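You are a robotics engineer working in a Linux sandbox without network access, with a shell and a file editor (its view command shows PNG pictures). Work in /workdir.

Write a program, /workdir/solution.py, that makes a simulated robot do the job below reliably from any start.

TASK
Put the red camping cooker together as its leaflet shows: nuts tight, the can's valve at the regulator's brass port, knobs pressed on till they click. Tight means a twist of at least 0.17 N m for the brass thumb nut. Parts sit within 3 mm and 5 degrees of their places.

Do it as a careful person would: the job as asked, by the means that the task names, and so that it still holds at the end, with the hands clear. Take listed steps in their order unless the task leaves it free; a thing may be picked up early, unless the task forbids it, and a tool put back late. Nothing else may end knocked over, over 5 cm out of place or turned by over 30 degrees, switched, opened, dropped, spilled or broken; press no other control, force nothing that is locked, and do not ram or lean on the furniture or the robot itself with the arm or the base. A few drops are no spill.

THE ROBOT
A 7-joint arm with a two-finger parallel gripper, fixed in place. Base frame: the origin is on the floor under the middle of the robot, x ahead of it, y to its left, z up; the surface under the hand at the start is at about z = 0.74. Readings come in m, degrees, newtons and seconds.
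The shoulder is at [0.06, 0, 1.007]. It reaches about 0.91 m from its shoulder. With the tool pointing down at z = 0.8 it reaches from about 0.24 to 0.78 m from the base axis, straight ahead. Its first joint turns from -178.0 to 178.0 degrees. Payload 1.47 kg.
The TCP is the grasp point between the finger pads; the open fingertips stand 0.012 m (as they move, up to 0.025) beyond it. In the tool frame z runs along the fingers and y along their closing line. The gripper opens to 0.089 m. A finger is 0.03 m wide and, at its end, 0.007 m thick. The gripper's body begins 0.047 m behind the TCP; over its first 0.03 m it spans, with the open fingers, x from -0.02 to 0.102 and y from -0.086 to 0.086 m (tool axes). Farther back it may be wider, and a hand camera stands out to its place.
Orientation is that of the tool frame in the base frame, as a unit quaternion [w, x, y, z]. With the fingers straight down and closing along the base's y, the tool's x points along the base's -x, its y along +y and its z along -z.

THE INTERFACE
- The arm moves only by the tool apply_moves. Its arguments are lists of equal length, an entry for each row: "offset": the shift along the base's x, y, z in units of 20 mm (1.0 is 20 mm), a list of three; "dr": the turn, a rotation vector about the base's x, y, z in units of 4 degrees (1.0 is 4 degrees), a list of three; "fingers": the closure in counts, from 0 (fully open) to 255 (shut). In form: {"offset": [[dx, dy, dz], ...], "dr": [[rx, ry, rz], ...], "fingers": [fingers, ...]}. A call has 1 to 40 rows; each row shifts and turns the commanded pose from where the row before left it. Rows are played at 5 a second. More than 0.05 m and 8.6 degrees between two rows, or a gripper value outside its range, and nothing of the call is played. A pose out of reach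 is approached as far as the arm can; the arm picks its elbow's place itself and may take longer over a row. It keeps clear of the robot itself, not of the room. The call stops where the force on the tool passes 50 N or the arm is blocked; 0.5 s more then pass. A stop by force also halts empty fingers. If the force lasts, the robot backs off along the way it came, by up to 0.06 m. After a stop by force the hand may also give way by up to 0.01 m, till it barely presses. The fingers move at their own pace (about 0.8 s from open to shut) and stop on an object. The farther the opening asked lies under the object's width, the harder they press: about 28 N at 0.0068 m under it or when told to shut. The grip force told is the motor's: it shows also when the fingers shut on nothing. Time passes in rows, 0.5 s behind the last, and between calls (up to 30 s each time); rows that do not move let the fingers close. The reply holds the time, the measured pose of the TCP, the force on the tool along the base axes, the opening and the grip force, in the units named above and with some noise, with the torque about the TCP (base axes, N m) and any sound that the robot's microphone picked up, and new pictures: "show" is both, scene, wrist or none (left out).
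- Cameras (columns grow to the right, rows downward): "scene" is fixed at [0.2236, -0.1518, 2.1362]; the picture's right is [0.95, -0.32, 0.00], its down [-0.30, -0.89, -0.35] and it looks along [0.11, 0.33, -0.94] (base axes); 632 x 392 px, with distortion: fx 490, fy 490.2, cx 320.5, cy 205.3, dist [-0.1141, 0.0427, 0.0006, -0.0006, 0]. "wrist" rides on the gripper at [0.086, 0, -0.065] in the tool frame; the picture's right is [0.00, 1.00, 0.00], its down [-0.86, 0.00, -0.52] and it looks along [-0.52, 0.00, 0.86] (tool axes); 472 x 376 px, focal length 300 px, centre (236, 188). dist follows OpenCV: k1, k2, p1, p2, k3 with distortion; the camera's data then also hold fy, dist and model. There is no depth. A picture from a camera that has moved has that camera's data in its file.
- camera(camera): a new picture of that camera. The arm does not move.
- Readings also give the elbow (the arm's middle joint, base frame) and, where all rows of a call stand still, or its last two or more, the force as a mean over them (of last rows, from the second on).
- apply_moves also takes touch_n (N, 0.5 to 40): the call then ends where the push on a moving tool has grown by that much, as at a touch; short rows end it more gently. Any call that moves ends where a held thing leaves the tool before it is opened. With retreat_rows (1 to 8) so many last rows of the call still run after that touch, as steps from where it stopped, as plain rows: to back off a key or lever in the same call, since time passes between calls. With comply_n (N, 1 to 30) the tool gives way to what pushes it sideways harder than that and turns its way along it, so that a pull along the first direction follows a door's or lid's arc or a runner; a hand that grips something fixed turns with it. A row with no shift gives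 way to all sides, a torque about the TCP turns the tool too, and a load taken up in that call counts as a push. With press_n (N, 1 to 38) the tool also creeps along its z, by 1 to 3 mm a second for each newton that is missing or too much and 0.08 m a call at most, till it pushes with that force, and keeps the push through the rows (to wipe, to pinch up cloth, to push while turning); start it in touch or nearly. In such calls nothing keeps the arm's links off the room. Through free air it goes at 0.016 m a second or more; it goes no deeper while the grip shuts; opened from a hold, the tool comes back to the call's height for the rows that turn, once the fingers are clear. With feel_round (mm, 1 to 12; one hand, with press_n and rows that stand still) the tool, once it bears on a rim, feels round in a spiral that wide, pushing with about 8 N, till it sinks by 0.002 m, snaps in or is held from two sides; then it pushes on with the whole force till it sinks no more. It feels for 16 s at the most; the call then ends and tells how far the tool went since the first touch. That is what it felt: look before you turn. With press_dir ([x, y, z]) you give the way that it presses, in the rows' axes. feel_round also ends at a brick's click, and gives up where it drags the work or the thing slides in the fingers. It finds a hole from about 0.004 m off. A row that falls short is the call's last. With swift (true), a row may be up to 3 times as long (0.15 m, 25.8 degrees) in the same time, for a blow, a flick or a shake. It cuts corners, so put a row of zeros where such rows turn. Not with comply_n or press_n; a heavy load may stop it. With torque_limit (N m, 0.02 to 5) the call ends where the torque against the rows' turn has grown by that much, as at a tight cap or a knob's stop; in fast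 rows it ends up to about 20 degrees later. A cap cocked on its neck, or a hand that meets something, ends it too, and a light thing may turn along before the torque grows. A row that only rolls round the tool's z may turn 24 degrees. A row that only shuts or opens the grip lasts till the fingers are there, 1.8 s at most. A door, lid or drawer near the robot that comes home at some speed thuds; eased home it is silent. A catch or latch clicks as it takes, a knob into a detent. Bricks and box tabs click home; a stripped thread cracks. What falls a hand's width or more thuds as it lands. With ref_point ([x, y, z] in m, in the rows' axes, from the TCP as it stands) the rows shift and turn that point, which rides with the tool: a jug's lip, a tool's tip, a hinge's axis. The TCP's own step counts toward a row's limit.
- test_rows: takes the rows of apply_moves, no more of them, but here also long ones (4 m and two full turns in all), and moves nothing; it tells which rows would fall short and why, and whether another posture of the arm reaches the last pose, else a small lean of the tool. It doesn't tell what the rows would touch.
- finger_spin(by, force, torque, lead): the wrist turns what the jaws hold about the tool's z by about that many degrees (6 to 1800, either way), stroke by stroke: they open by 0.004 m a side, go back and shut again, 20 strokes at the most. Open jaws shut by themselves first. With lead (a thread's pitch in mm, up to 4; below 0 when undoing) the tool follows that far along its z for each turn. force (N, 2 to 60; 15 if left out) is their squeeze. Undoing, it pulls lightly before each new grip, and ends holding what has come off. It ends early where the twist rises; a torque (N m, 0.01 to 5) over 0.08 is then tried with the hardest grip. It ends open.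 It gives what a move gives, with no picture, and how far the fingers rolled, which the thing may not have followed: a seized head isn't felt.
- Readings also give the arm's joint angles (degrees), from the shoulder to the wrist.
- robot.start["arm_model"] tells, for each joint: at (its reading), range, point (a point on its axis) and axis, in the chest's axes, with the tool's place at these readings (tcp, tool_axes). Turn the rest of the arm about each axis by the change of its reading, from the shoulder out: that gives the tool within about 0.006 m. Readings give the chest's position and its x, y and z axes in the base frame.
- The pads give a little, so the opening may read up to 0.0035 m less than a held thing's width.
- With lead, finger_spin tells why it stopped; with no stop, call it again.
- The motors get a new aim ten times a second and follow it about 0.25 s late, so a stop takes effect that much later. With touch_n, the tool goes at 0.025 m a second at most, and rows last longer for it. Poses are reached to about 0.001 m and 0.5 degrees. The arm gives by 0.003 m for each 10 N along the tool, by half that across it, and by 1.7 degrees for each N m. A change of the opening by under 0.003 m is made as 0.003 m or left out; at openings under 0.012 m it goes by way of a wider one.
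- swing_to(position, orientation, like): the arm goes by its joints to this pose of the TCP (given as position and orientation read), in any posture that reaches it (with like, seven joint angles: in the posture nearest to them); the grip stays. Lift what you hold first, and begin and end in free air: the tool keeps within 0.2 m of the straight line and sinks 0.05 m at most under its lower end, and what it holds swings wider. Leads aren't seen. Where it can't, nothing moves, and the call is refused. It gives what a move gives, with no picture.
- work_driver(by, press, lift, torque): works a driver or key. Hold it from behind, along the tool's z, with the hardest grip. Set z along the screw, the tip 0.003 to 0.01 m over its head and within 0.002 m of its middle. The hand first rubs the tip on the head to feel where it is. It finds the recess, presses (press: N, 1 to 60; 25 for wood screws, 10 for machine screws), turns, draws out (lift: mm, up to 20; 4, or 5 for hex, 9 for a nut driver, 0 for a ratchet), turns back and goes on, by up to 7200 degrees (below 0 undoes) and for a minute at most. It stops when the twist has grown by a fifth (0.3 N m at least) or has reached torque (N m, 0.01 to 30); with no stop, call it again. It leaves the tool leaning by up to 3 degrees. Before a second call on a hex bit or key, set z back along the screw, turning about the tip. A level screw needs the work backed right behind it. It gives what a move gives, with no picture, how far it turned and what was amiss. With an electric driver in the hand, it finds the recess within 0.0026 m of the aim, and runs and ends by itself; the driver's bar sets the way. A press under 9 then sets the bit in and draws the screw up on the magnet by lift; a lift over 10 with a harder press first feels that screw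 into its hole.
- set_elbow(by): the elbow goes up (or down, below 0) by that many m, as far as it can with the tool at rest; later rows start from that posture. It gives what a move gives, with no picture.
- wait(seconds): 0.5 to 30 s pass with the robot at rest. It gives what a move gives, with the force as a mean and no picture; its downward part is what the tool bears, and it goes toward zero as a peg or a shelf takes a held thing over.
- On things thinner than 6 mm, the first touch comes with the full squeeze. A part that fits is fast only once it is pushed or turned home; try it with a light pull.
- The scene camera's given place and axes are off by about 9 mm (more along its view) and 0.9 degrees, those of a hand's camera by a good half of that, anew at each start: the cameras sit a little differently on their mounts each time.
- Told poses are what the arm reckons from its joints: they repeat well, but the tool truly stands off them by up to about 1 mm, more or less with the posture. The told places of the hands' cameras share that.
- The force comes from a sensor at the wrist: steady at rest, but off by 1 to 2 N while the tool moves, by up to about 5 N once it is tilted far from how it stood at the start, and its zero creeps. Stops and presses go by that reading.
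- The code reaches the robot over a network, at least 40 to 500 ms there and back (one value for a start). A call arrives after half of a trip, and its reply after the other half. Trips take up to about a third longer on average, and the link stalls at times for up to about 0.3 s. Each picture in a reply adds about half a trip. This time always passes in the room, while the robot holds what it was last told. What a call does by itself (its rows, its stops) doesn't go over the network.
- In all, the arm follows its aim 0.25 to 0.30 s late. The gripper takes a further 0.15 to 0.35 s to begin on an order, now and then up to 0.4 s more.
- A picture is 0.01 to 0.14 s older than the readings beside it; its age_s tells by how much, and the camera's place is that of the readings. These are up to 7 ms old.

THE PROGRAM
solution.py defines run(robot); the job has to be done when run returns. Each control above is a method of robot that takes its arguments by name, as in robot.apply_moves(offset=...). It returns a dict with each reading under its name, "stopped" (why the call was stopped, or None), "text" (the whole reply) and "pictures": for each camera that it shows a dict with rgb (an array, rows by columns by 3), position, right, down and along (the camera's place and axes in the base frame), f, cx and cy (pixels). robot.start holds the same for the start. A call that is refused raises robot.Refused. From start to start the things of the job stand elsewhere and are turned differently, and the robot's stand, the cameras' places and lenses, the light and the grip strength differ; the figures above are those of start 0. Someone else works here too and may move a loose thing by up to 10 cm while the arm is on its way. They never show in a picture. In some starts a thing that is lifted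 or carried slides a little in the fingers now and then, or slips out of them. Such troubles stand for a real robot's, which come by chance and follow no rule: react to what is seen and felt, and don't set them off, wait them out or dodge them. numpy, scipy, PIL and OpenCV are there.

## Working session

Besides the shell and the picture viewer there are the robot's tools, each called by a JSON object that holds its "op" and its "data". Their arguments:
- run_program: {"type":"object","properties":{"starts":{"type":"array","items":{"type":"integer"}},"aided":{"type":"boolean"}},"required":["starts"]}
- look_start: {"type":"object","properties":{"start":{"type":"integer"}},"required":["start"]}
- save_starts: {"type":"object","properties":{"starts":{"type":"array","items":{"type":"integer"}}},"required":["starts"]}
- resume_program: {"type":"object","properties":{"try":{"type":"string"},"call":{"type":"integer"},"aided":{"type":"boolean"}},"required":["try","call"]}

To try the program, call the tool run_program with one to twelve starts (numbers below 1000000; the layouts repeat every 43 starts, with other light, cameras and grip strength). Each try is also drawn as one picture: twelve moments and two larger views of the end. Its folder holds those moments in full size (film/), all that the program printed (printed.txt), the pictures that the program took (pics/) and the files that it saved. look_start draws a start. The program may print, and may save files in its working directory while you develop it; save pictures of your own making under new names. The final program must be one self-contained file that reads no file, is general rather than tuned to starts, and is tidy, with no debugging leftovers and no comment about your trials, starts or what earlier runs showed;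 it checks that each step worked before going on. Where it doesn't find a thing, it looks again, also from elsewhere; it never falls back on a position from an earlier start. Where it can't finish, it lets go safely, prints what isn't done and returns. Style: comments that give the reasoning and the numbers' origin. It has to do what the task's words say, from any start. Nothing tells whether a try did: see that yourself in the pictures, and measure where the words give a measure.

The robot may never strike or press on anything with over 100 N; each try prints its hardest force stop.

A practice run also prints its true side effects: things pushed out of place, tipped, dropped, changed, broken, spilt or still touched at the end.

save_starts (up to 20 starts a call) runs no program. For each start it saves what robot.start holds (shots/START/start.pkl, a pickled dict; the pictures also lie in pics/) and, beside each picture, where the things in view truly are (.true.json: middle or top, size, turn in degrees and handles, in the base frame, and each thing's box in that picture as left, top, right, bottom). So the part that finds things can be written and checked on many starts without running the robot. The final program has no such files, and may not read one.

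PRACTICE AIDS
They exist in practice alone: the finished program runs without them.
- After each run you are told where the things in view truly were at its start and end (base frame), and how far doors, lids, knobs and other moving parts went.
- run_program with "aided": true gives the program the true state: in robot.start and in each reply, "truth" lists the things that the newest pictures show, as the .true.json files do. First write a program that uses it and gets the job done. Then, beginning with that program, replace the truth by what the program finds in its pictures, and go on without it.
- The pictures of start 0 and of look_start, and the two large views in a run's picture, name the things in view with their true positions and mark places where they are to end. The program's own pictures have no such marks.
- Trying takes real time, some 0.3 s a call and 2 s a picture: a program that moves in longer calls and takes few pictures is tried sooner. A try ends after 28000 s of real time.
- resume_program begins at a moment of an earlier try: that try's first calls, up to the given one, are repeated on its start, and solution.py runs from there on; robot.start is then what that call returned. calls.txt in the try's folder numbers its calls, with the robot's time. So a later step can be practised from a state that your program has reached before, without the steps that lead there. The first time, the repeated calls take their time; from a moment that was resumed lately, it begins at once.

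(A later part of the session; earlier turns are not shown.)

```bash
cd /workdir && cat build.sh && wc -l dev/*.py && cat dev/p0_head.py dev/p1_geom.py dev/p2_shape.py
```

```text
#!/bin/bash
# ./build.sh: dev build with notes;  ./build.sh final: without them;  other args: extra dev files
cd /workdir
if [ "$1" = final ]; then cat dev/p?_*.py | grep -vE '^\s*note\(' > solution.py; else cat dev/p?_*.py dev/x_dev.py "$@" > solution.py; fi
   12 dev/e1.py
   35 dev/e2.py
   36 dev/e3.py
   23 dev/kin.py
   52 dev/lib0.py
   14 dev/p0_head.py
   66 dev/p1_geom.py
  111 dev/p2_shape.py
  242 dev/p3_parts.py
  229 dev/p4_vision.py
  141 dev/p5_arm.py
  216 dev/p6_room.py
  142 dev/p7_search.py
  215 dev/p8_job.py
  215 dev/p9_work.py
   59 dev/x_a1.py
   14 dev/x_a2.py
   17 dev/x_a3.py
    8 dev/x_a4.py
   36 dev/x_dev.py
 1883 total
"""Assemble the red camping cooker in the order of its leaflet.

Lengths are in mm and angles in degrees; metres appear only where the robot is spoken to.
Poses are 4x4 matrices.  The dimensions of the things were measured on calibrated close-up
pictures; where the things stand is found anew from the cameras each time.
"""
import itertools
from dataclasses import dataclass, field
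from functools import cache, cached_property, partial

import cv2
import numpy as np
from scipy.spatial import cKDTree
from scipy.spatial.transform import Rotation


# ---------------------------------------------------------------- geometry

def turn(axis, degrees):
    """4x4 rotation about 'x', 'y' or 'z'."""
    c, s = np.cos(np.radians(degrees)), np.sin(np.radians(degrees))
    i, j = {"x": (1, 2), "y": (2, 0), "z": (0, 1)}[axis]
    m = np.eye(4)
    m[i, i], m[i, j], m[j, i], m[j, j] = c, -s, s, c
    return m


def shift(x, y=None, z=None):
    m = np.eye(4)
    m[:3, 3] = x if y is None else (x, y, z)
    return m


def upright(x, y, z, yaw=0.0):
    return shift(x, y, z) @ turn("z", yaw)


def screw(six):
    """Pose from a shift (mm) and a rotation vector (degrees)."""
    m = shift(six[:3])
    m[:3, :3] = cv2.Rodrigues(np.radians(np.asarray(six[3:], float)))[0]
    return m


def unscrew(pose):
    return np.r_[pose[:3, 3], Rotation.from_matrix(pose[:3, :3]).as_rotvec(degrees=True)]


def inverse(pose):
    m = np.eye(4)
    m[:3, :3] = pose[:3, :3].T
    m[:3, 3] = -pose[:3, :3].T @ pose[:3, 3]
    return m


def carry(pose, points):
    return np.asarray(points, float) @ pose[:3, :3].T + pose[:3, 3]


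def wrap(degrees, period=360.0):
    return (degrees + period / 2) % period - period / 2


def heading(vector):
    return float(np.degrees(np.arctan2(vector[1], vector[0])))


def lean_of(pose):
    """Angle between the pose's z axis and the vertical, whichever way up."""
    return float(np.degrees(np.arccos(min(1.0, abs(pose[2, 2])))))


def raised(pose, by):
    return shift(0, 0, by) @ pose


def span(reach, step):
    """Values from -reach to reach, step apart, with 0 among them."""
    n = int(reach / step)
    return np.arange(-n, n + 1) * float(step)


class Shape:
    """A thing in its own frame: solids that hide, and edges that pictures show."""

    def __init__(self, spacing=2.0):
        self.spacing = spacing
        self.solids = []        # (frame, low corner, high corner, radius or None, +1 or -1 for a hole)
        self.barrels = []       # (frame, radius, z0, z1): their outline depends on the eye
        self.points = np.zeros((0, 3))
        self.tangents = np.zeros((0, 3))

    def add(self, points, tangents, frame):
        self.points = np.vstack([self.points, carry(frame, points)])
        self.tangents = np.vstack([self.tangents, tangents @ frame[:3, :3].T])

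    def line(self, a, b, frame=np.eye(4)):
        a, b = np.array(a, float), np.array(b, float)
        length = np.linalg.norm(b - a)
        n = max(1, round(length / self.spacing))
        self.add(a + np.outer((np.arange(n) + 0.5) / n, b - a), np.tile((b - a) / length, (n, 1)), frame)

    def loop(self, corners, frame=np.eye(4)):
        for a, b in zip(corners, corners[1:] + corners[:1]):
            self.line(a, b, frame)

    def rectangle(self, x0, x1, y0, y1, z, frame=np.eye(4)):
        self.loop([(x0, y0, z), (x1, y0, z), (x1, y1, z), (x0, y1, z)], frame)

    def circle(self, r, z, frame=np.eye(4)):
        a = np.linspace(0, 2 * np.pi, max(12, round(2 * np.pi * r / self.spacing)), endpoint=False)
        self.add(np.c_[r * np.cos(a), r * np.sin(a), 0 * a + z], np.c_[-np.sin(a), np.cos(a), 0 * a], frame)

    def block(self, x0, x1, y0, y1, z0, z1, frame=np.eye(4), sign=1, edges="top foot side"):
        self.solids.append((frame, np.array([x0, y0, z0], float), np.array([x1, y1, z1], float), None, sign))
        for name, z in (("foot", z0), ("top", z1)):
            if name in edges:
                self.rectangle(x0, x1, y0, y1, z, frame)
        if "side" in edges:
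            for x, y in ((x0, y0), (x1, y0), (x1, y1), (x0, y1)):
                self.line((x, y, z0), (x, y, z1), frame)

    def drum(self, r, z0, z1, frame=np.eye(4), sign=1, edges="top foot side"):
        self.solids.append((frame, np.array([-r, -r, z0], float), np.array([r, r, z1], float), r, sign))
        for name, z in (("foot", z0), ("top", z1)):
            if name in edges:
                self.circle(r, z, frame)
        if "side" in edges:
            self.barrels.append((frame, r, z0, z1))

    def include(self, other, pose):
        self.add(other.points, other.tangents, pose)
        self.solids += [(pose @ frame, *sizes) for frame, *sizes in other.solids]
        self.barrels += [(pose @ frame, *sizes) for frame, *sizes in other.barrels]

    def hides(self, points, eye):
        """Which of the points have more than a graze of material between them and the eye."""
        material = np.zeros(len(points))
        for frame, low, high, r, sign in self.solids:
            back = inverse(frame)
            p = carry(back, points)
            d = carry(back, eye) - p
            length = np.linalg.norm(d, axis=1)
            d = d / length[:, None] + 1e-9
            a, b = (low - p) / d, (high - p) / d
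            enter = np.maximum(np.minimum(a, b).max(1), 0)
            leave = np.minimum(np.maximum(a, b).min(1), length)
            if r is not None:
                dd, pd = (d[:, :2] ** 2).sum(1), (p[:, :2] * d[:, :2]).sum(1)
                root = np.sqrt(np.maximum(pd ** 2 - dd * ((p[:, :2] ** 2).sum(1) - r * r), 0))
                enter, leave = np.maximum(enter, (-pd - root) / dd), np.minimum(leave, (-pd + root) / dd)
            material += sign * np.maximum(leave - enter, 0)
        return material > 0.5

    def edges(self, eye):
        """Points and tangents of the edges and outlines that an eye at this place sees."""
        outline = Shape(self.spacing)
        for frame, r, z0, z1 in self.barrels:
            e = carry(inverse(frame), eye)
            if np.hypot(e[0], e[1]) > 1.2 * r:
                for side in (-1, 1):
                    a = np.arctan2(e[1], e[0]) + side * np.arccos(r / np.hypot(e[0], e[1]))
                    outline.line((r * np.cos(a), r * np.sin(a), z0), (r * np.cos(a), r * np.sin(a), z1), frame)
        points = np.vstack([self.points, outline.points])
        tangents = np.vstack([self.tangents, outline.tangents])
        seen = ~self.hides(points, eye)
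        return points[seen], tangents[seen]

    @cached_property
    def radius(self):
        return float(np.hypot(self.points[:, 0], self.points[:, 1]).max())

    @cached_property
    def skin(self):
        """Points all over the surface, 5 mm apart, to keep the hand away from."""
        faces = [self.points]
        for frame, low, high, r, sign in self.solids:
            axes = [np.linspace(a, b, int((b - a) / 5) + 2) for a, b in zip(low, high)]
            p = np.stack(np.meshgrid(*axes, indexing="ij"), -1).reshape(-1, 3)
            p = p[((p == low) | (p == high)).any(1)]
            if r is not None:
                p[:, :2] *= np.minimum(1, r / (np.hypot(p[:, 0], p[:, 1]) + 1e-9))[:, None]
            if sign > 0:
                faces.append(carry(frame, p))
        points = np.vstack(faces)
        for frame, low, high, r, sign in self.solids:
            if sign < 0:
                p = carry(inverse(frame), points)
                hollow = ((p > low + (0.1, 0.1, -0.1)) & (p < high - (0.1, 0.1, -0.1))).all(1)
                points = points[~(hollow & (r is None or np.hypot(p[:, 0], p[:, 1]) < r - 0.1))]
        return points
```

```bash
cd /workdir && cat dev/p3_parts.py
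```

```text
# ---------------------------------------------------------------- the things
# Each frame lies in the middle of the thing's underside, z up.  The cooker's x runs to the
# right and its y to the rear as seen from the knobs.

TABLE = 740.0                           # as the task states it
TABLE_X, TABLE_Y = 450.0, 350.0         # half its width and depth
DECK = 76.0                             # top of the cooker's body
JET = (-45.0, 17.0)
STUD_TOP, STUD_X = 89.0, 73.0           # the studs stand either side of the jet
STEM_TOP, STEM_Y = 86.0, -96.0
STEM_X = {"orange spark button": -100.0, "blue lock knob": 20.0, "black gas knob": 100.0}
BAY_X, BAY_Y, BAY_FLOOR = 99.5, 21.0, 9.0
POCKET_Y, POCKET_FLOOR = -51.0, 12.0
PLATE = 3.0                             # thickness of the drip plate
SOCKET_R, SOCKET_TOP = 80.0, 17.0
DIAGONALS = (45, 135, 225, 315)
PORT_Y, PORT_Z = 17.0, 34.0             # the face of the regulator's brass port
CAN_R, CAN_HALF = 25.2, 68.5
ALONG_Y = turn("x", -90)                # lays a drum's axis along y


def cooker_shape():
    s = Shape(3.0)
    s.block(-145, 145, -118, 118, 4, DECK, edges="top")
    s.block(-101, 11, -39, 73, BAY_FLOOR, DECK, sign=-1, edges="top")
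    # The bay's outer walls are so thin that their inner edges would be confused with the outer.
    s.block(57, 142, -74, 115, BAY_FLOOR, DECK, sign=-1, edges="")
    s.line((57, -74, DECK), (57, 115, DECK))
    s.line((57, -74, DECK), (142, -74, DECK))
    s.spacing = 1.5
    s.drum(18, BAY_FLOOR, 30, shift(*JET, 0), edges="top")
    s.drum(7.8, 30, 48, shift(*JET, 0), edges="side")
    for x in (-STUD_X, STUD_X):
        s.drum(2.9, DECK, STUD_TOP, shift(JET[0] + x, JET[1], 0), edges="side")
    for x in STEM_X.values():
        s.drum(2.9, DECK, STEM_TOP, shift(x, STEM_Y, 0), edges="side")
    for x, y in itertools.product((-27.5, 27.5), (15, 80)):     # the tips of the can's cradles
        s.block(-3.5, 3.5, -5, 5, BAY_FLOOR, 34.5, shift(BAY_X + x, y, 0), edges="top")
    return s


def burner_shape():
    s = Shape()
    s.drum(16, 0, 41.5, edges="foot side")
    s.drum(27, 41.5, 54.3)
    s.drum(20.5, 47.3, 54.3, sign=-1, edges="foot")
    s.circle(21.6, 54.3)
    s.drum(8.3, 0, 47.3, sign=-1)
    return s


def stud_holes_shape():
    s = Shape(1.0)
    for x in (-STUD_X, STUD_X):
        s.drum(4.1, 0, PLATE, shift(x, 0, 0), sign=-1, edges="top")
    return s


def plate_shape():
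    s = Shape(2.5)
    s.block(-88, 88, -88, 88, 0, PLATE, edges="top")
    s.drum(42, PLATE, 15.2, edges="top foot")
    s.drum(39, 0, 15.2, sign=-1, edges="top")
    s.include(stud_holes_shape(), np.eye(4))
    for angle in DIAGONALS:
        s.block(SOCKET_R - 16.5, SOCKET_R + 16.5, -6.4, 6.4, PLATE, SOCKET_TOP, turn("z", angle))
    return s


def nut_shape():
    s = Shape(1.2)
    s.drum(7.6, 0, 9.3, edges="foot side")
    s.drum(12.2, 9.3, 22)
    s.drum(3, 0, 22, sign=-1)
    return s


def flame_ring_shape():
    s = Shape()
    s.drum(19.5, 0, 7.2, edges="")
    s.drum(26, 7.2, 19.2)
    s.drum(12, 0, 19.2, sign=-1, edges="foot")
    s.circle(13, 19.2)
    return s


def burner_top_shape():
    s = Shape()
    s.drum(11.5, 0, 7, edges="")
    s.drum(28, 7, 15)
    return s


def guard_shape():
    s = Shape(3.0)
    s.drum(46, 0, 28)
    s.drum(43, 0, 28, sign=-1)
    return s


def pan_arm_shape():
    """The frame is under the foot; the nose points along -x."""
    s = Shape(1.2)
    s.block(-12, 12, -2, 2, 0, 40, edges="")
    s.block(-43, 8, -2, 2, 37, 44, edges="")
    s.block(-27, -12, -2, 2, 33.5, 37, edges="")
    profile = [(-12, 0), (12, 0), (12, 40), (8, 44), (-43, 44), (-43, 37), (-12, 30)]
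    for y in (-2, 2):
        s.loop([(x, y, z) for x, z in profile])
    for x, z in profile[:-1]:
        s.line((x, -2, z), (x, 2, z))
    return s


def regulator_shape():
    s = Shape(1.5)
    s.block(-18, 18, -13, 13, 0, 54)
    s.drum(11, 13, PORT_Y, shift(0, 0, PORT_Z) @ ALONG_Y, edges="top side")
    s.loop([(-9, -8, 54), (9, -8, 54), (0, 9.5, 54)])           # the arrow points to the port
    return s


def can_shape():
    """The can lies along y with its valve at -y, as it does in the cooker."""
    s = Shape(2.5)
    axis = shift(0, 0, CAN_R) @ ALONG_Y
    s.drum(CAN_R, -41.5, 64.4, axis)
    for y in (-18, 54):                                         # borders of the label
        s.circle(CAN_R, y, axis)
    s.drum(14, -61.5, -41.5, axis, edges="foot")
    s.drum(3.5, -CAN_HALF, -61.5, axis, edges="")
    return s


def cover_shape():
    s = Shape(3.0)
    s.block(-41, 41, -93, 93, 0, 8, edges="")                   # the lip that enters the bay
    s.block(-45, 45, -97, 97, 8, 10.2, edges="top")
    s.spacing = 1.5
    s.block(-6, 6, -29, 29, 10.2, 26)
    return s


def knob_shape(r, height):
    s = Shape(1.2)
    s.drum(r, 0, height - 2)                                    # the top 2 mm are bevelled
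    s.drum(r - 2, height - 2, height, edges="")
    return s


def leaflet_shape():
    """An A3 board that leans back by 30 degrees; the frame is under the middle of its foot."""
    s = Shape(6.0)
    s.block(-210, 210, 0, 297, -4, 0, shift(0, 0, 9) @ turn("x", 60), edges="top")
    return s


def table_shape():
    """The frame's x runs to the right and its y away from the robot."""
    s = Shape(12.0)
    s.rectangle(-TABLE_X, TABLE_X, -TABLE_Y, TABLE_Y, 0)
    return s


def board_shape(half_x, y0, y1, height):
    s = Shape(3.0)
    s.block(-half_x, half_x, y0, y1, 0, height, edges="top")
    return s


ROUND = [turn("z", a) for a in range(0, 360, 15)]
HALF_TURN = [np.eye(4), turn("z", 180)]
ROLLED = [shift(0, 0, CAN_R) @ turn("y", a) @ shift(0, 0, -CAN_R) for a in (0, 12, -12, 24, -24, 36, -36)]


@dataclass(frozen=True)
class Hold:
    width: float                # the opening while the thing is held
    tips: tuple                 # the point between the fingertips
    jaws: tuple = (0,)          # headings of the tool's x at which the jaws fit it


@dataclass(eq=False)
class Kind:
    name: str
    shape: Shape
    colour: str = "any"
    holds: list = field(default_factory=list)                   # the best first
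    alike: list = field(default_factory=lambda: [np.eye(4)])    # turns that leave it the same
    entry: float = 0.0          # how far it slides into its place
    stand: float = 0.0          # height of its underside over the table while it waits


COOKER = Kind("red camping cooker", cooker_shape(), "red")
BURNER = Kind("burner body", burner_shape(), "grey", [Hold(54, (0, 0, 36))], ROUND, 20)
DRIP_PLATE = Kind("steel drip plate", plate_shape(), "grey", [Hold(84, (0, 0, 4.5), tuple(range(0, 180, 15)))],
                  HALF_TURN, 13)
NUT = Kind("brass thumb nut", nut_shape(), "brass", [Hold(24.4, (0, 0, 8))], ROUND, 10)
FLAME_RING = Kind("brass flame ring", flame_ring_shape(), "brass", [Hold(52, (0, 0, 8.5))], ROUND, 7)
BURNER_TOP = Kind("black burner top", burner_top_shape(), "black", [Hold(56, (0, 0, 4))], ROUND, 7)
# The guard is wider than the jaws open, so it is taken by its wall; the flat inner finger
# bridges the wall's curve by 2.7 mm.
GUARD = Kind("wind guard ring", guard_shape(), "grey", [Hold(5.7, (0, 43.1, 17), (0, 180))], ROUND, 12)
PAN_ARM = Kind("black pan arm", pan_arm_shape(), "black", [Hold(4, (-5, 0, 22), (0, 180))], entry=14, stand=12)
REGULATOR = Kind("gas regulator", regulator_shape(), "grey",
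                 [Hold(36, (0, 0, 34), (90, 270)), Hold(30, (0, 2, 25), (0, 180))], entry=6)
CAN = Kind("slim butane can", can_shape(), "orange",
           [Hold(2 * CAN_R, (0, y, CAN_R - 4), (90, 270)) for y in (16, 28)], ROLLED, 12, stand=6)
COVER = Kind("red bay cover", cover_shape(), "red", [Hold(13.5, (0, 0, 12.5), (90, 270))], HALF_TURN, 8)
ORANGE = Kind("orange spark button", knob_shape(11, 17), "orange", [Hold(22, (0, 0, 5))], ROUND, 10)
BLUE = Kind("blue lock knob", knob_shape(13.2, 24), "blue", [Hold(26.4, (0, 0, 6))], ROUND, 10)
BLACK = Kind("black gas knob", knob_shape(16.7, 20), "black", [Hold(33.4, (0, 0, 6))], ROUND, 10)
KNOBS = (ORANGE, BLUE, BLACK)
LEAFLET = Kind("leaflet", leaflet_shape())
TABLE_TOP = Kind("table", table_shape())
RACK = Kind("pan arm holder", board_shape(35.5, -85, 85, 12), "wood")
SLOTS = [shift(15.5, y, PAN_ARM.stand) for y in (-63, -21, 21, 63)]     # the pan arms in their holder
CAN_REST = Kind("can rest", board_shape(35, -48, 64, 14), "wood")

# The leaflet's steps: what goes where, in the frame of the thing that takes it.  The can's valve
# ends 1 mm before the regulator's port and at its height.
STEPS = [(BURNER, COOKER, shift(*JET, 30)),
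         (DRIP_PLATE, COOKER, shift(*JET, DECK)),
         *[(NUT, COOKER, shift(JET[0] + x, JET[1], DECK + PLATE)) for x in (-STUD_X, STUD_X)],
         (FLAME_RING, BURNER, shift(0, 0, 47.3)),
         (BURNER_TOP, FLAME_RING, shift(0, 0, 12.2)),
         (GUARD, DRIP_PLATE, shift(0, 0, PLATE)),
         *[(PAN_ARM, DRIP_PLATE, turn("z", a) @ shift(SOCKET_R, 0, PLATE)) for a in DIAGONALS],
         (REGULATOR, COOKER, shift(BAY_X, POCKET_Y, POCKET_FLOOR)),
         (CAN, COOKER, shift(BAY_X, POCKET_Y + PORT_Y + 1 + CAN_HALF, POCKET_FLOOR + PORT_Z - CAN_R)),
         (COVER, COOKER, shift(BAY_X, BAY_Y, DECK - 8)),
         *[(knob, COOKER, shift(STEM_X[knob.name], STEM_Y, DECK)) for knob in KNOBS]]


@dataclass(eq=False)
class Thing:
    kind: Kind
    pose: np.ndarray
    mounted: bool = False
    lost: bool = False          # it is no longer known to be at its pose
```

```bash
cd /workdir && cat dev/p4_vision.py dev/p5_arm.py
```

```text
# ---------------------------------------------------------------- seeing

# Middle and half width of the hue, least and most saturation, and most value of each colour.
COLOURS = {"red": (0, 14, 0.5, 1, 9), "orange": (22, 11, 0.55, 1, 9), "brass": (45, 15, 0.35, 1, 9),
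           "wood": (36, 14, 0.2, 0.8, 9), "blue": (220, 25, 0.4, 1, 9), "black": (0, 180, 0, 0.6, 0.4),
           "grey": (0, 180, 0, 0.3, 9), "any": (0, 180, 0, 9, 9)}


def sample(image, uv):
    uv = uv.astype(np.float32)
    return cv2.remap(image, uv[..., 0], uv[..., 1], cv2.INTER_LINEAR)


def edge_field(image, floor=None):
    """Per pixel (cos, sin) of twice the edge normal's angle: length 1 on an edge, 0 off it.

    Doubling the angle makes light-on-dark and dark-on-light the same, which matters because
    the metal parts are now darker, now brighter than the table.  Also gives the floor, the
    squared contrast that counts as half an edge.
    """
    gx, gy = cv2.Sobel(image, -1, 1, 0, scale=1 / 8), cv2.Sobel(image, -1, 0, 1, scale=1 / 8)
    xx, yy, xy = (gx * gx).sum(2), (gy * gy).sum(2), (gx * gy).sum(2)
    floor = floor or 12.0 + 6.0 * float(np.median(xx + yy))     # well above the picture's grain
    return np.dstack([xx - yy, 2 * xy]) / (xx + yy + floor)[..., None], floor


def camera_pose(picture):
    pose = shift(1000 * np.array(picture["position"]))
    axes = np.array([picture["right"], picture["down"], picture["along"]]).T
    pose[:3, :3] = Rotation.from_matrix(axes).as_matrix()
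    return pose


class View:
    """A pinhole picture, the pose of its camera, and the fingers that stand in it."""

    def __init__(self, picture, pose, tool=None, gap=None):
        rgb = picture["rgb"]
        self.f, self.centre = picture["f"], np.array([picture["cx"], picture["cy"]])
        if "dist" in picture:
            lens = np.array([[self.f, 0, picture["cx"]], [0, picture["fy"], picture["cy"]], [0, 0, 1]])
            plain = lens.copy()
            plain[1, 1] = self.f
            rgb = cv2.undistort(rgb, lens, np.asarray(picture["dist"], float), None, plain)
        self.image = cv2.GaussianBlur(rgb.astype(np.float32), (0, 0), 0.7)
        self.field, self.floor = edge_field(self.image)
        self.pose, self.tool, self.gap = pose, tool, gap

    @cached_property
    def hsv(self):
        """Hue, saturation and value, balanced so that the brightest pale surface is white."""
        pixels = self.image[::4, ::4].reshape(-1, 3)
        darkest = pixels.min(1)
        low, high = np.percentile(darkest, (75, 95))
        white = np.median(pixels[(darkest >= low) & (darkest <= high)], axis=0)
        return cv2.cvtColor(self.image / white, cv2.COLOR_RGB2HSV)

    def painted(self, colour):
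        hue, saturation, value = self.hsv.transpose(2, 0, 1)
        middle, width, least, most, brightest = COLOURS[colour]
        return ((np.abs(wrap(hue - middle)) <= width) & (saturation >= least) & (saturation <= most)
                & (value <= brightest))

    def on_level(self, uv, z):
        """Where the rays of these pixels meet the height z."""
        rays = np.c_[(uv - self.centre) / self.f, np.ones(len(uv))] @ self.pose[:3, :3].T
        return self.pose[:3, 3] + rays * (z - self.pose[2, 3]) / np.minimum(rays[:, 2:], -1e-3)

    def project(self, points):
        p = carry(inverse(self.pose), points)
        return self.centre + self.f * p[..., :2] / np.maximum(p[..., 2:], 1.0)

    def shows(self, points, blockers=()):
        """Which points lie in the picture, hidden neither by the fingers nor by the blockers."""
        uv = self.project(points)
        seen = ((uv > 3) & (uv < np.array(self.image.shape[1::-1]) - 4)).all(1)
        fingers = [] if self.tool is None else [(finger_shape(round(self.gap)), self.tool)]
        for shape, pose in list(blockers) + fingers:
            back = inverse(pose)
            seen[seen] = ~shape.hides(carry(back, points[seen]), carry(back, self.pose[:3, 3]))
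        return seen

    def edges(self, shape, pose, blockers=()):
        """The shape's edges that this view should show, in the shape's frame."""
        points, tangents = shape.edges(carry(inverse(pose), self.pose[:3, 3]))
        seen = self.shows(carry(pose, points), blockers)
        return points[seen], tangents[seen]

    def normals(self, points, tangents):
        """Pixels of edge points (base frame) and the edges' unit normals in the picture."""
        uv = self.project(points)
        along = self.project(points + 0.2 * tangents) - uv
        along /= np.linalg.norm(along, axis=-1, keepdims=True) + 1e-9
        return uv, along[..., ::-1] * (-1, 1)

    def match(self, points, tangents, pose, reach):
        """Look up to reach pixels to either side of each edge point for the picture's own edge.

        Gives its offset, its weight, the point in camera axes, and how the predicted offset
        grows as that point moves.
        """
        world = carry(pose, points)
        uv, normal = self.normals(world, tangents @ pose[:3, :3].T)
        steps = span(reach + 1, 0.5)
        profile = sample(self.image, uv[:, None] + normal[:, None] * steps[:, None])
        slope = np.linalg.norm(profile[:, 2:] - profile[:, :-2], axis=2)
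        before, peak, after, steps = slope[:, :-2], slope[:, 1:-1], slope[:, 2:], steps[2:-2]
        merit = np.sqrt(peak) * ((peak >= before) & (peak > after)) * np.exp(-(steps / reach) ** 2)
        best = np.arange(len(uv)), merit.argmax(1)
        bend = np.minimum(before[best] - 2 * peak[best] + after[best], -1e-6)
        offset = steps[best[1]] + np.clip(0.25 * (before[best] - after[best]) / bend, -0.25, 0.25)
        weight = (merit[best] > 0) * peak[best] ** 2 / (peak[best] ** 2 + 60)
        p = carry(inverse(self.pose), world)
        gain = np.c_[normal, -(normal * p[:, :2]).sum(1) / p[:, 2]] * self.f / p[:, 2:]
        return offset, weight, p, gain


def sweep(views, shape, poses, blockers=()):
    """Mean agreement (-1 to 1) of the pictures' edges with the shape at each of the poses.

    The poses lie close together, so the edges in sight are those of the middle one.
    """
    poses = np.asarray(poses)
    total, count = np.zeros(len(poses)), 8      # so that a few edges that agree by chance count little
    for view in views:
        points, tangents = view.edges(shape, poses[len(poses) // 2], blockers)
        skip = len(points) // 250 + 1
        points, tangents = points[::skip], tangents[::skip]
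        if len(points) == 0:
            continue
        for start in range(0, len(poses), 1000):
            some = poses[start:start + 1000]
            turns = some[:, :3, :3].transpose(0, 2, 1)
            uv, n = view.normals(points @ turns + some[:, None, :3, 3], tangents @ turns)
            seen = sample(view.field, uv)
            agree = seen[..., 0] * (n[..., 0] ** 2 - n[..., 1] ** 2) + seen[..., 1] * 2 * n[..., 0] * n[..., 1]
            total[start:start + 1000] += agree.sum(1)
        count += len(points)
    return total / count


def nearby(pose, reach, step, yaws=(0,)):
    """Poses on a level grid round the given one, which comes in the middle of the list."""
    return np.array([shift(x, y, 0) @ shift(pose[:3, 3]) @ turn("z", a) @ shift(-pose[:3, 3]) @ pose
                     for a in yaws for x in span(reach, step) for y in span(reach, step)])


def twist_rows(points, gain):
    """Rows of a Jacobian for a small shift (mm) and turn (degrees) of the points' frame."""
    return np.c_[gain, np.radians(np.cross(points, gain))]


def fit(views, shape, pose, spread, blockers=(), frame=None, reaches=(3, 2, 1.5, 1.5)):
    """Move the pose until the shape's edges lie on those in the views (robust Gauss-Newton).

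    spread is how far it may be off in each of the six freedoms of frame, which by default has
    the base's axes and lies at the thing.  Also gives the share of its edges that were found.
    """
    frame = shift(pose[:3, 3]) if frame is None else frame
    stiffness = np.diag(1 / np.maximum(spread, 1e-4) ** 2)
    edges = [(view, *view.edges(shape, pose, blockers)) for view in views]
    edges = [e for e in edges if len(e[1])]
    change, fitted, found = np.zeros(6), pose, [0.0]
    for reach in reaches if edges else ():
        normal, pull, found = stiffness.copy(), -stiffness @ change, []
        for view, points, tangents in edges:
            offset, weight, _, gain = view.match(points, tangents, fitted, reach)
            found.extend((weight > 0.25) & (np.abs(offset) < 0.9))
            weight = weight / (1 + (3 * offset / reach) ** 2)
            rows = twist_rows(carry(inverse(frame) @ fitted, points), gain @ view.pose[:3, :3].T @ frame[:3, :3])
            normal += rows.T @ (rows * weight[:, None])
            pull += rows.T @ (weight * offset)
        change = change + np.linalg.solve(normal, pull)
        fitted = frame @ screw(change) @ inverse(frame) @ pose
    return fitted, float(np.mean(found))


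def level(xy, yaw=0.0, z=0.0):
    """The spread of a thing that stands flat."""
    return np.array([xy, xy, z, 0, 0, yaw])


def sharpen(views, kind, pose, reach, blockers=()):
    """From a pose within reach mm to the fitted one; also gives how well the edges agree there."""
    spins = kind.alike is not ROUND or lean_of(pose) > 1
    while reach > 1:
        step = max(1.0, reach / 4)
        poses = nearby(pose, reach, step, np.degrees(span(reach, step) / kind.shape.radius) if spins else (0,))
        pose, reach = poses[sweep(views, kind.shape, poses, blockers).argmax()], step
    pose, _ = fit(views, kind.shape, pose, level(2, 2 * spins), blockers)
    return pose, float(sweep(views, kind.shape, [pose], blockers)[0])


def calibrate(views, mount, pose):
    """Fit the hand camera's mount and the cooker's pose together to views from several sides.

    Turning the hand turns the mount's error with it while the cooker stays, which tells the two
    apart.  The first rounds go by where each view alone sees the cooker, up to 25 mm off; the
    others by the edges themselves.  Also gives the share of the edges that were found.
    """
    sighted = []
    for view in views:
        poses = nearby(pose, 26, 2, (-1.5, 0, 1.5))
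        own = poses[sweep([view], COOKER.shape, poses).argmax()]
        own, _ = fit([view], COOKER.shape, own, np.array([3, 3, 8, 1, 1, 1]), reaches=(5, 4, 3, 2, 1.5))
        sighted.append(inverse(view.pose) @ own)
    # The spreads are the stated error of the mount, and those of a cooker flat on the table.
    stiffness = np.diag(1 / np.array([6, 6, 6, 0.7, 0.7, 0.7, 20, 20, 3, 1e-4, 1e-4, 5]) ** 2)
    change, start = np.zeros(12), (mount, pose)
    for stage, reach in enumerate((40, 15, 6, 4, 3, 2, 1.5, 1.5)):
        normal, pull, found = stiffness.copy(), -stiffness @ change, []
        for view, own in zip(views, sighted):
            points, tangents = view.edges(COOKER.shape, pose)
            if len(points):
                offset, weight, p, gain = view.match(points, tangents, pose, reach)
                if stage < 3:
                    offset, weight = (gain * (carry(own, points) - p)).sum(1), np.ones(len(p))
                found.extend((weight > 0.25) & (np.abs(offset) < 0.9))
                weight = weight / (1 + (3 * offset / reach) ** 2)
                rows = np.c_[-twist_rows(p, gain), twist_rows(points, gain @ view.pose[:3, :3].T @ pose[:3, :3])]
                normal += rows.T @ (rows * weight[:, None])
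                pull += rows.T @ (weight * offset)
        change += np.linalg.solve(normal, pull)
        mount, pose = start[0] @ screw(change[:6]), start[1] @ screw(change[6:])
        for view in views:
            view.pose = view.tool @ mount
    return mount, pose, float(np.mean(found))


# ---------------------------------------------------------------- the hand and the arm

OPEN = 88.8
DOWN = turn("x", 180)
MOUNT = shift(86, 0, -65) @ turn("y", -31.11) @ turn("z", 90)    # the hand camera as it is stated
# Narrower than the joints' ranges: with its elbow stretched to under 50 degrees the arm is so
# near its reach that it misses poses by centimetres, and behind it stands its own mast.
LOWEST = np.array([-170, -32, -170, 50, -165, -85, -168])
HIGHEST = np.array([170, 110, 170, 175, 165, 165, 168])


class Trouble(Exception):
    """A step did not work out."""


class NoWay(Trouble):
    """A pose is out of reach or the way to it is blocked."""


def tip_depth(gap):
    """How far the fingertips stand beyond the TCP: they swing on links 55 mm long."""
    return float(np.sqrt(55 ** 2 - (gap / 2 - 8.9) ** 2) - 30)


@cache
def hand_boxes(gap):
    """Boxes (low corner, high corner) round the hand, in the tool frame."""
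    g, t = gap / 2, tip_depth(gap)
    finger = [((-16, g, t - 45), (16, g + 6.5, t)),             # pad
              ((-14, g, t - 45), (14, g + 12, t - 16)),         # rib
              ((-17, g, t - 62), (17, g + 24, t - 39)),         # knuckle
              ((-20, g, -90), (20, g + 42, t - 58))]            # links
    other = [((x0, -y1, z0), (x1, -y0, z1)) for (x0, y0, z0), (x1, y1, z1) in finger]
    body = [((-20, -g, -80), (20, g, -47)), ((-42, -62, -150), (42, 62, -75)),
            ((66, -22, -90), (104, 22, -47)), ((30, -12, -150), (90, 12, -80))]
    return np.array(finger + other + body, float)


@cache
def finger_shape(gap):
    """The fingers as they hide things from the hand camera, with a rim of 1 mm for their blur."""
    s = Shape()
    for (x0, y0, z0), (x1, y1, z1) in hand_boxes(gap)[[0, 1, 2, 4, 5, 6]]:
        s.block(x0 - 1, x1 + 1, y0 - 0.5, y1 + 0.5, z0, z1 + 1, edges="")
    return s


class Arm:
    """The robot's controls in mm and 4x4 poses, and its kinematics."""

    def __init__(self, robot):
        self.robot = robot
        model, chest = robot.start["arm_model"], np.array(robot.start["chest position"])
        self.rest = np.array(model["at"])
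        self.pivots = 1000 * (np.array(model["point"]) + chest)
        self.axes = np.array(model["axis"]) / np.linalg.norm(model["axis"], axis=1, keepdims=True)
        self.rest_tool = shift(1000 * (np.array(model["tcp"]) + chest))
        self.rest_tool[:3, :3] = Rotation.from_matrix(np.array(model["tool_axes"]).T).as_matrix()
        self.mount = MOUNT
        self.opening = OPEN
        self.read(robot.start)

    def forward(self, joints):
        """Tool poses, joint pivots and joint axes for rows of joint angles."""
        turns = self.axes * np.radians(joints - self.rest)[..., None]
        turns = Rotation.from_rotvec(turns.reshape(-1, 3)).as_matrix().reshape(-1, 7, 3, 3)
        link = np.tile(np.eye(4), (len(joints), 1, 1))
        step, pivots, axes = link.copy(), [], []
        for i in range(7):
            pivots.append(link[:, :3, :3] @ self.pivots[i] + link[:, :3, 3])
            axes.append(link[:, :3, :3] @ self.axes[i])
            step[:, :3, :3], step[:, :3, 3] = turns[:, i], self.pivots[i] - turns[:, i] @ self.pivots[i]
            link = link @ step
        return link @ self.rest_tool, np.stack(pivots, 1), np.stack(axes, 1)

    def solve(self, poses, swivel=0.0):
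        """Elbow-up joint angles for tool poses, with the third joint held at swivel.

        Also gives the degrees left to the nearest joint limit, below 0 where out of reach.
        """
        poses, free = np.asarray(poses), [0, 1, 3, 4, 5, 6]
        wrist = poses[:, :3, 3] - 250 * poses[:, :3, 2] - self.pivots[0]
        joints = np.tile([0, 10, swivel, 100, 0, 80, 0.0], (len(poses), 1))
        joints[:, 0] = np.degrees(np.arctan2(wrist[:, 1], wrist[:, 0])) - 0.8 * swivel
        joints[:, 6] = joints[:, 0] - np.degrees(np.arctan2(poses[:, 0, 1], -poses[:, 1, 1]))
        for _ in range(16):
            tool, pivots, axes = self.forward(joints)
            twist = Rotation.from_matrix(poses[:, :3, :3] @ tool[:, :3, :3].transpose(0, 2, 1)).as_rotvec()
            error = np.c_[poses[:, :3, 3] - tool[:, :3, 3], 300 * twist]
            rows = np.concatenate([np.cross(axes, tool[:, None, :3, 3] - pivots), 300 * axes], 2)[:, free]
            step = np.degrees(np.linalg.solve(rows @ rows.transpose(0, 2, 1) + 100 * np.eye(6),
                                              rows @ error[..., None])[..., 0])
            joints[:, free] += step * np.minimum(1, 25 / (np.abs(step).max(1, keepdims=True) + 1e-9))
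        joints = wrap(joints)
        margin = np.minimum(joints - LOWEST, HIGHEST - joints).min(1)
        return joints, np.where(np.linalg.norm(error, axis=1) < 0.5, margin, -99.0)

    def read(self, reply):
        self.reply = reply
        self.tool = shift(1000 * np.array(reply["position"]))
        self.tool[:3, :3] = Rotation.from_quat(np.roll(reply["orientation"], -1)).as_matrix()
        self.joints = np.array(reply["joint angles"], float)
        self.gap = 1000 * reply["finger_gap"]
        self.force = np.array(reply.get("mean force", reply["wrist_force"]), float)
        return reply["stopped"]

    def move(self, goal=None, step=25.0, still=0, **options):
        """Go straight to the goal in rows of at most step mm; tells why it stopped, if it did."""
        goal = self.tool if goal is None else goal
        way = goal[:3, 3] - self.tool[:3, 3]
        twist = Rotation.from_matrix(goal[:3, :3] @ self.tool[:3, :3].T).as_rotvec(degrees=True)
        n = int(min(40 - still, max(1, np.ceil(np.linalg.norm(way) / step), np.ceil(np.linalg.norm(twist) / 6))))
        closure = round(float(np.clip(255 * (1 - self.opening / OPEN), 0, 255)))
        return self.read(self.robot.apply_moves(
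            offset=[(way / n / 20).tolist()] * n + [[0, 0, 0]] * still,
            dr=[(twist / n / 4).tolist()] * n + [[0, 0, 0]] * still,
            fingers=[closure] * (n + still), **options))

    def swing(self, joints):
        pose = self.forward(joints[None])[0][0]
        try:
            stopped = self.read(self.robot.swing_to(
                position=(pose[:3, 3] / 1000).tolist(), like=joints.tolist(),
                orientation=np.roll(Rotation.from_matrix(pose[:3, :3]).as_quat(), 1).tolist()))
        except self.robot.Refused as refusal:
            raise NoWay(f"the arm refused a swing: {refusal}") from refusal
        if stopped:
            raise Trouble(f"a swing was stopped: {stopped}")

    def fingers(self, opening):
        self.opening = opening
        self.move(still=2)

    def look(self):
        """A view from the hand camera.  Its stated axes are finer than the tool's quaternion."""
        picture = self.robot.camera(camera="wrist")["pictures"]["wrist"]
        tool = self.tool.copy()
        tool[:3, :3] = camera_pose(picture)[:3, :3] @ MOUNT[:3, :3].T
        return View(picture, tool @ self.mount, tool, self.gap)
```

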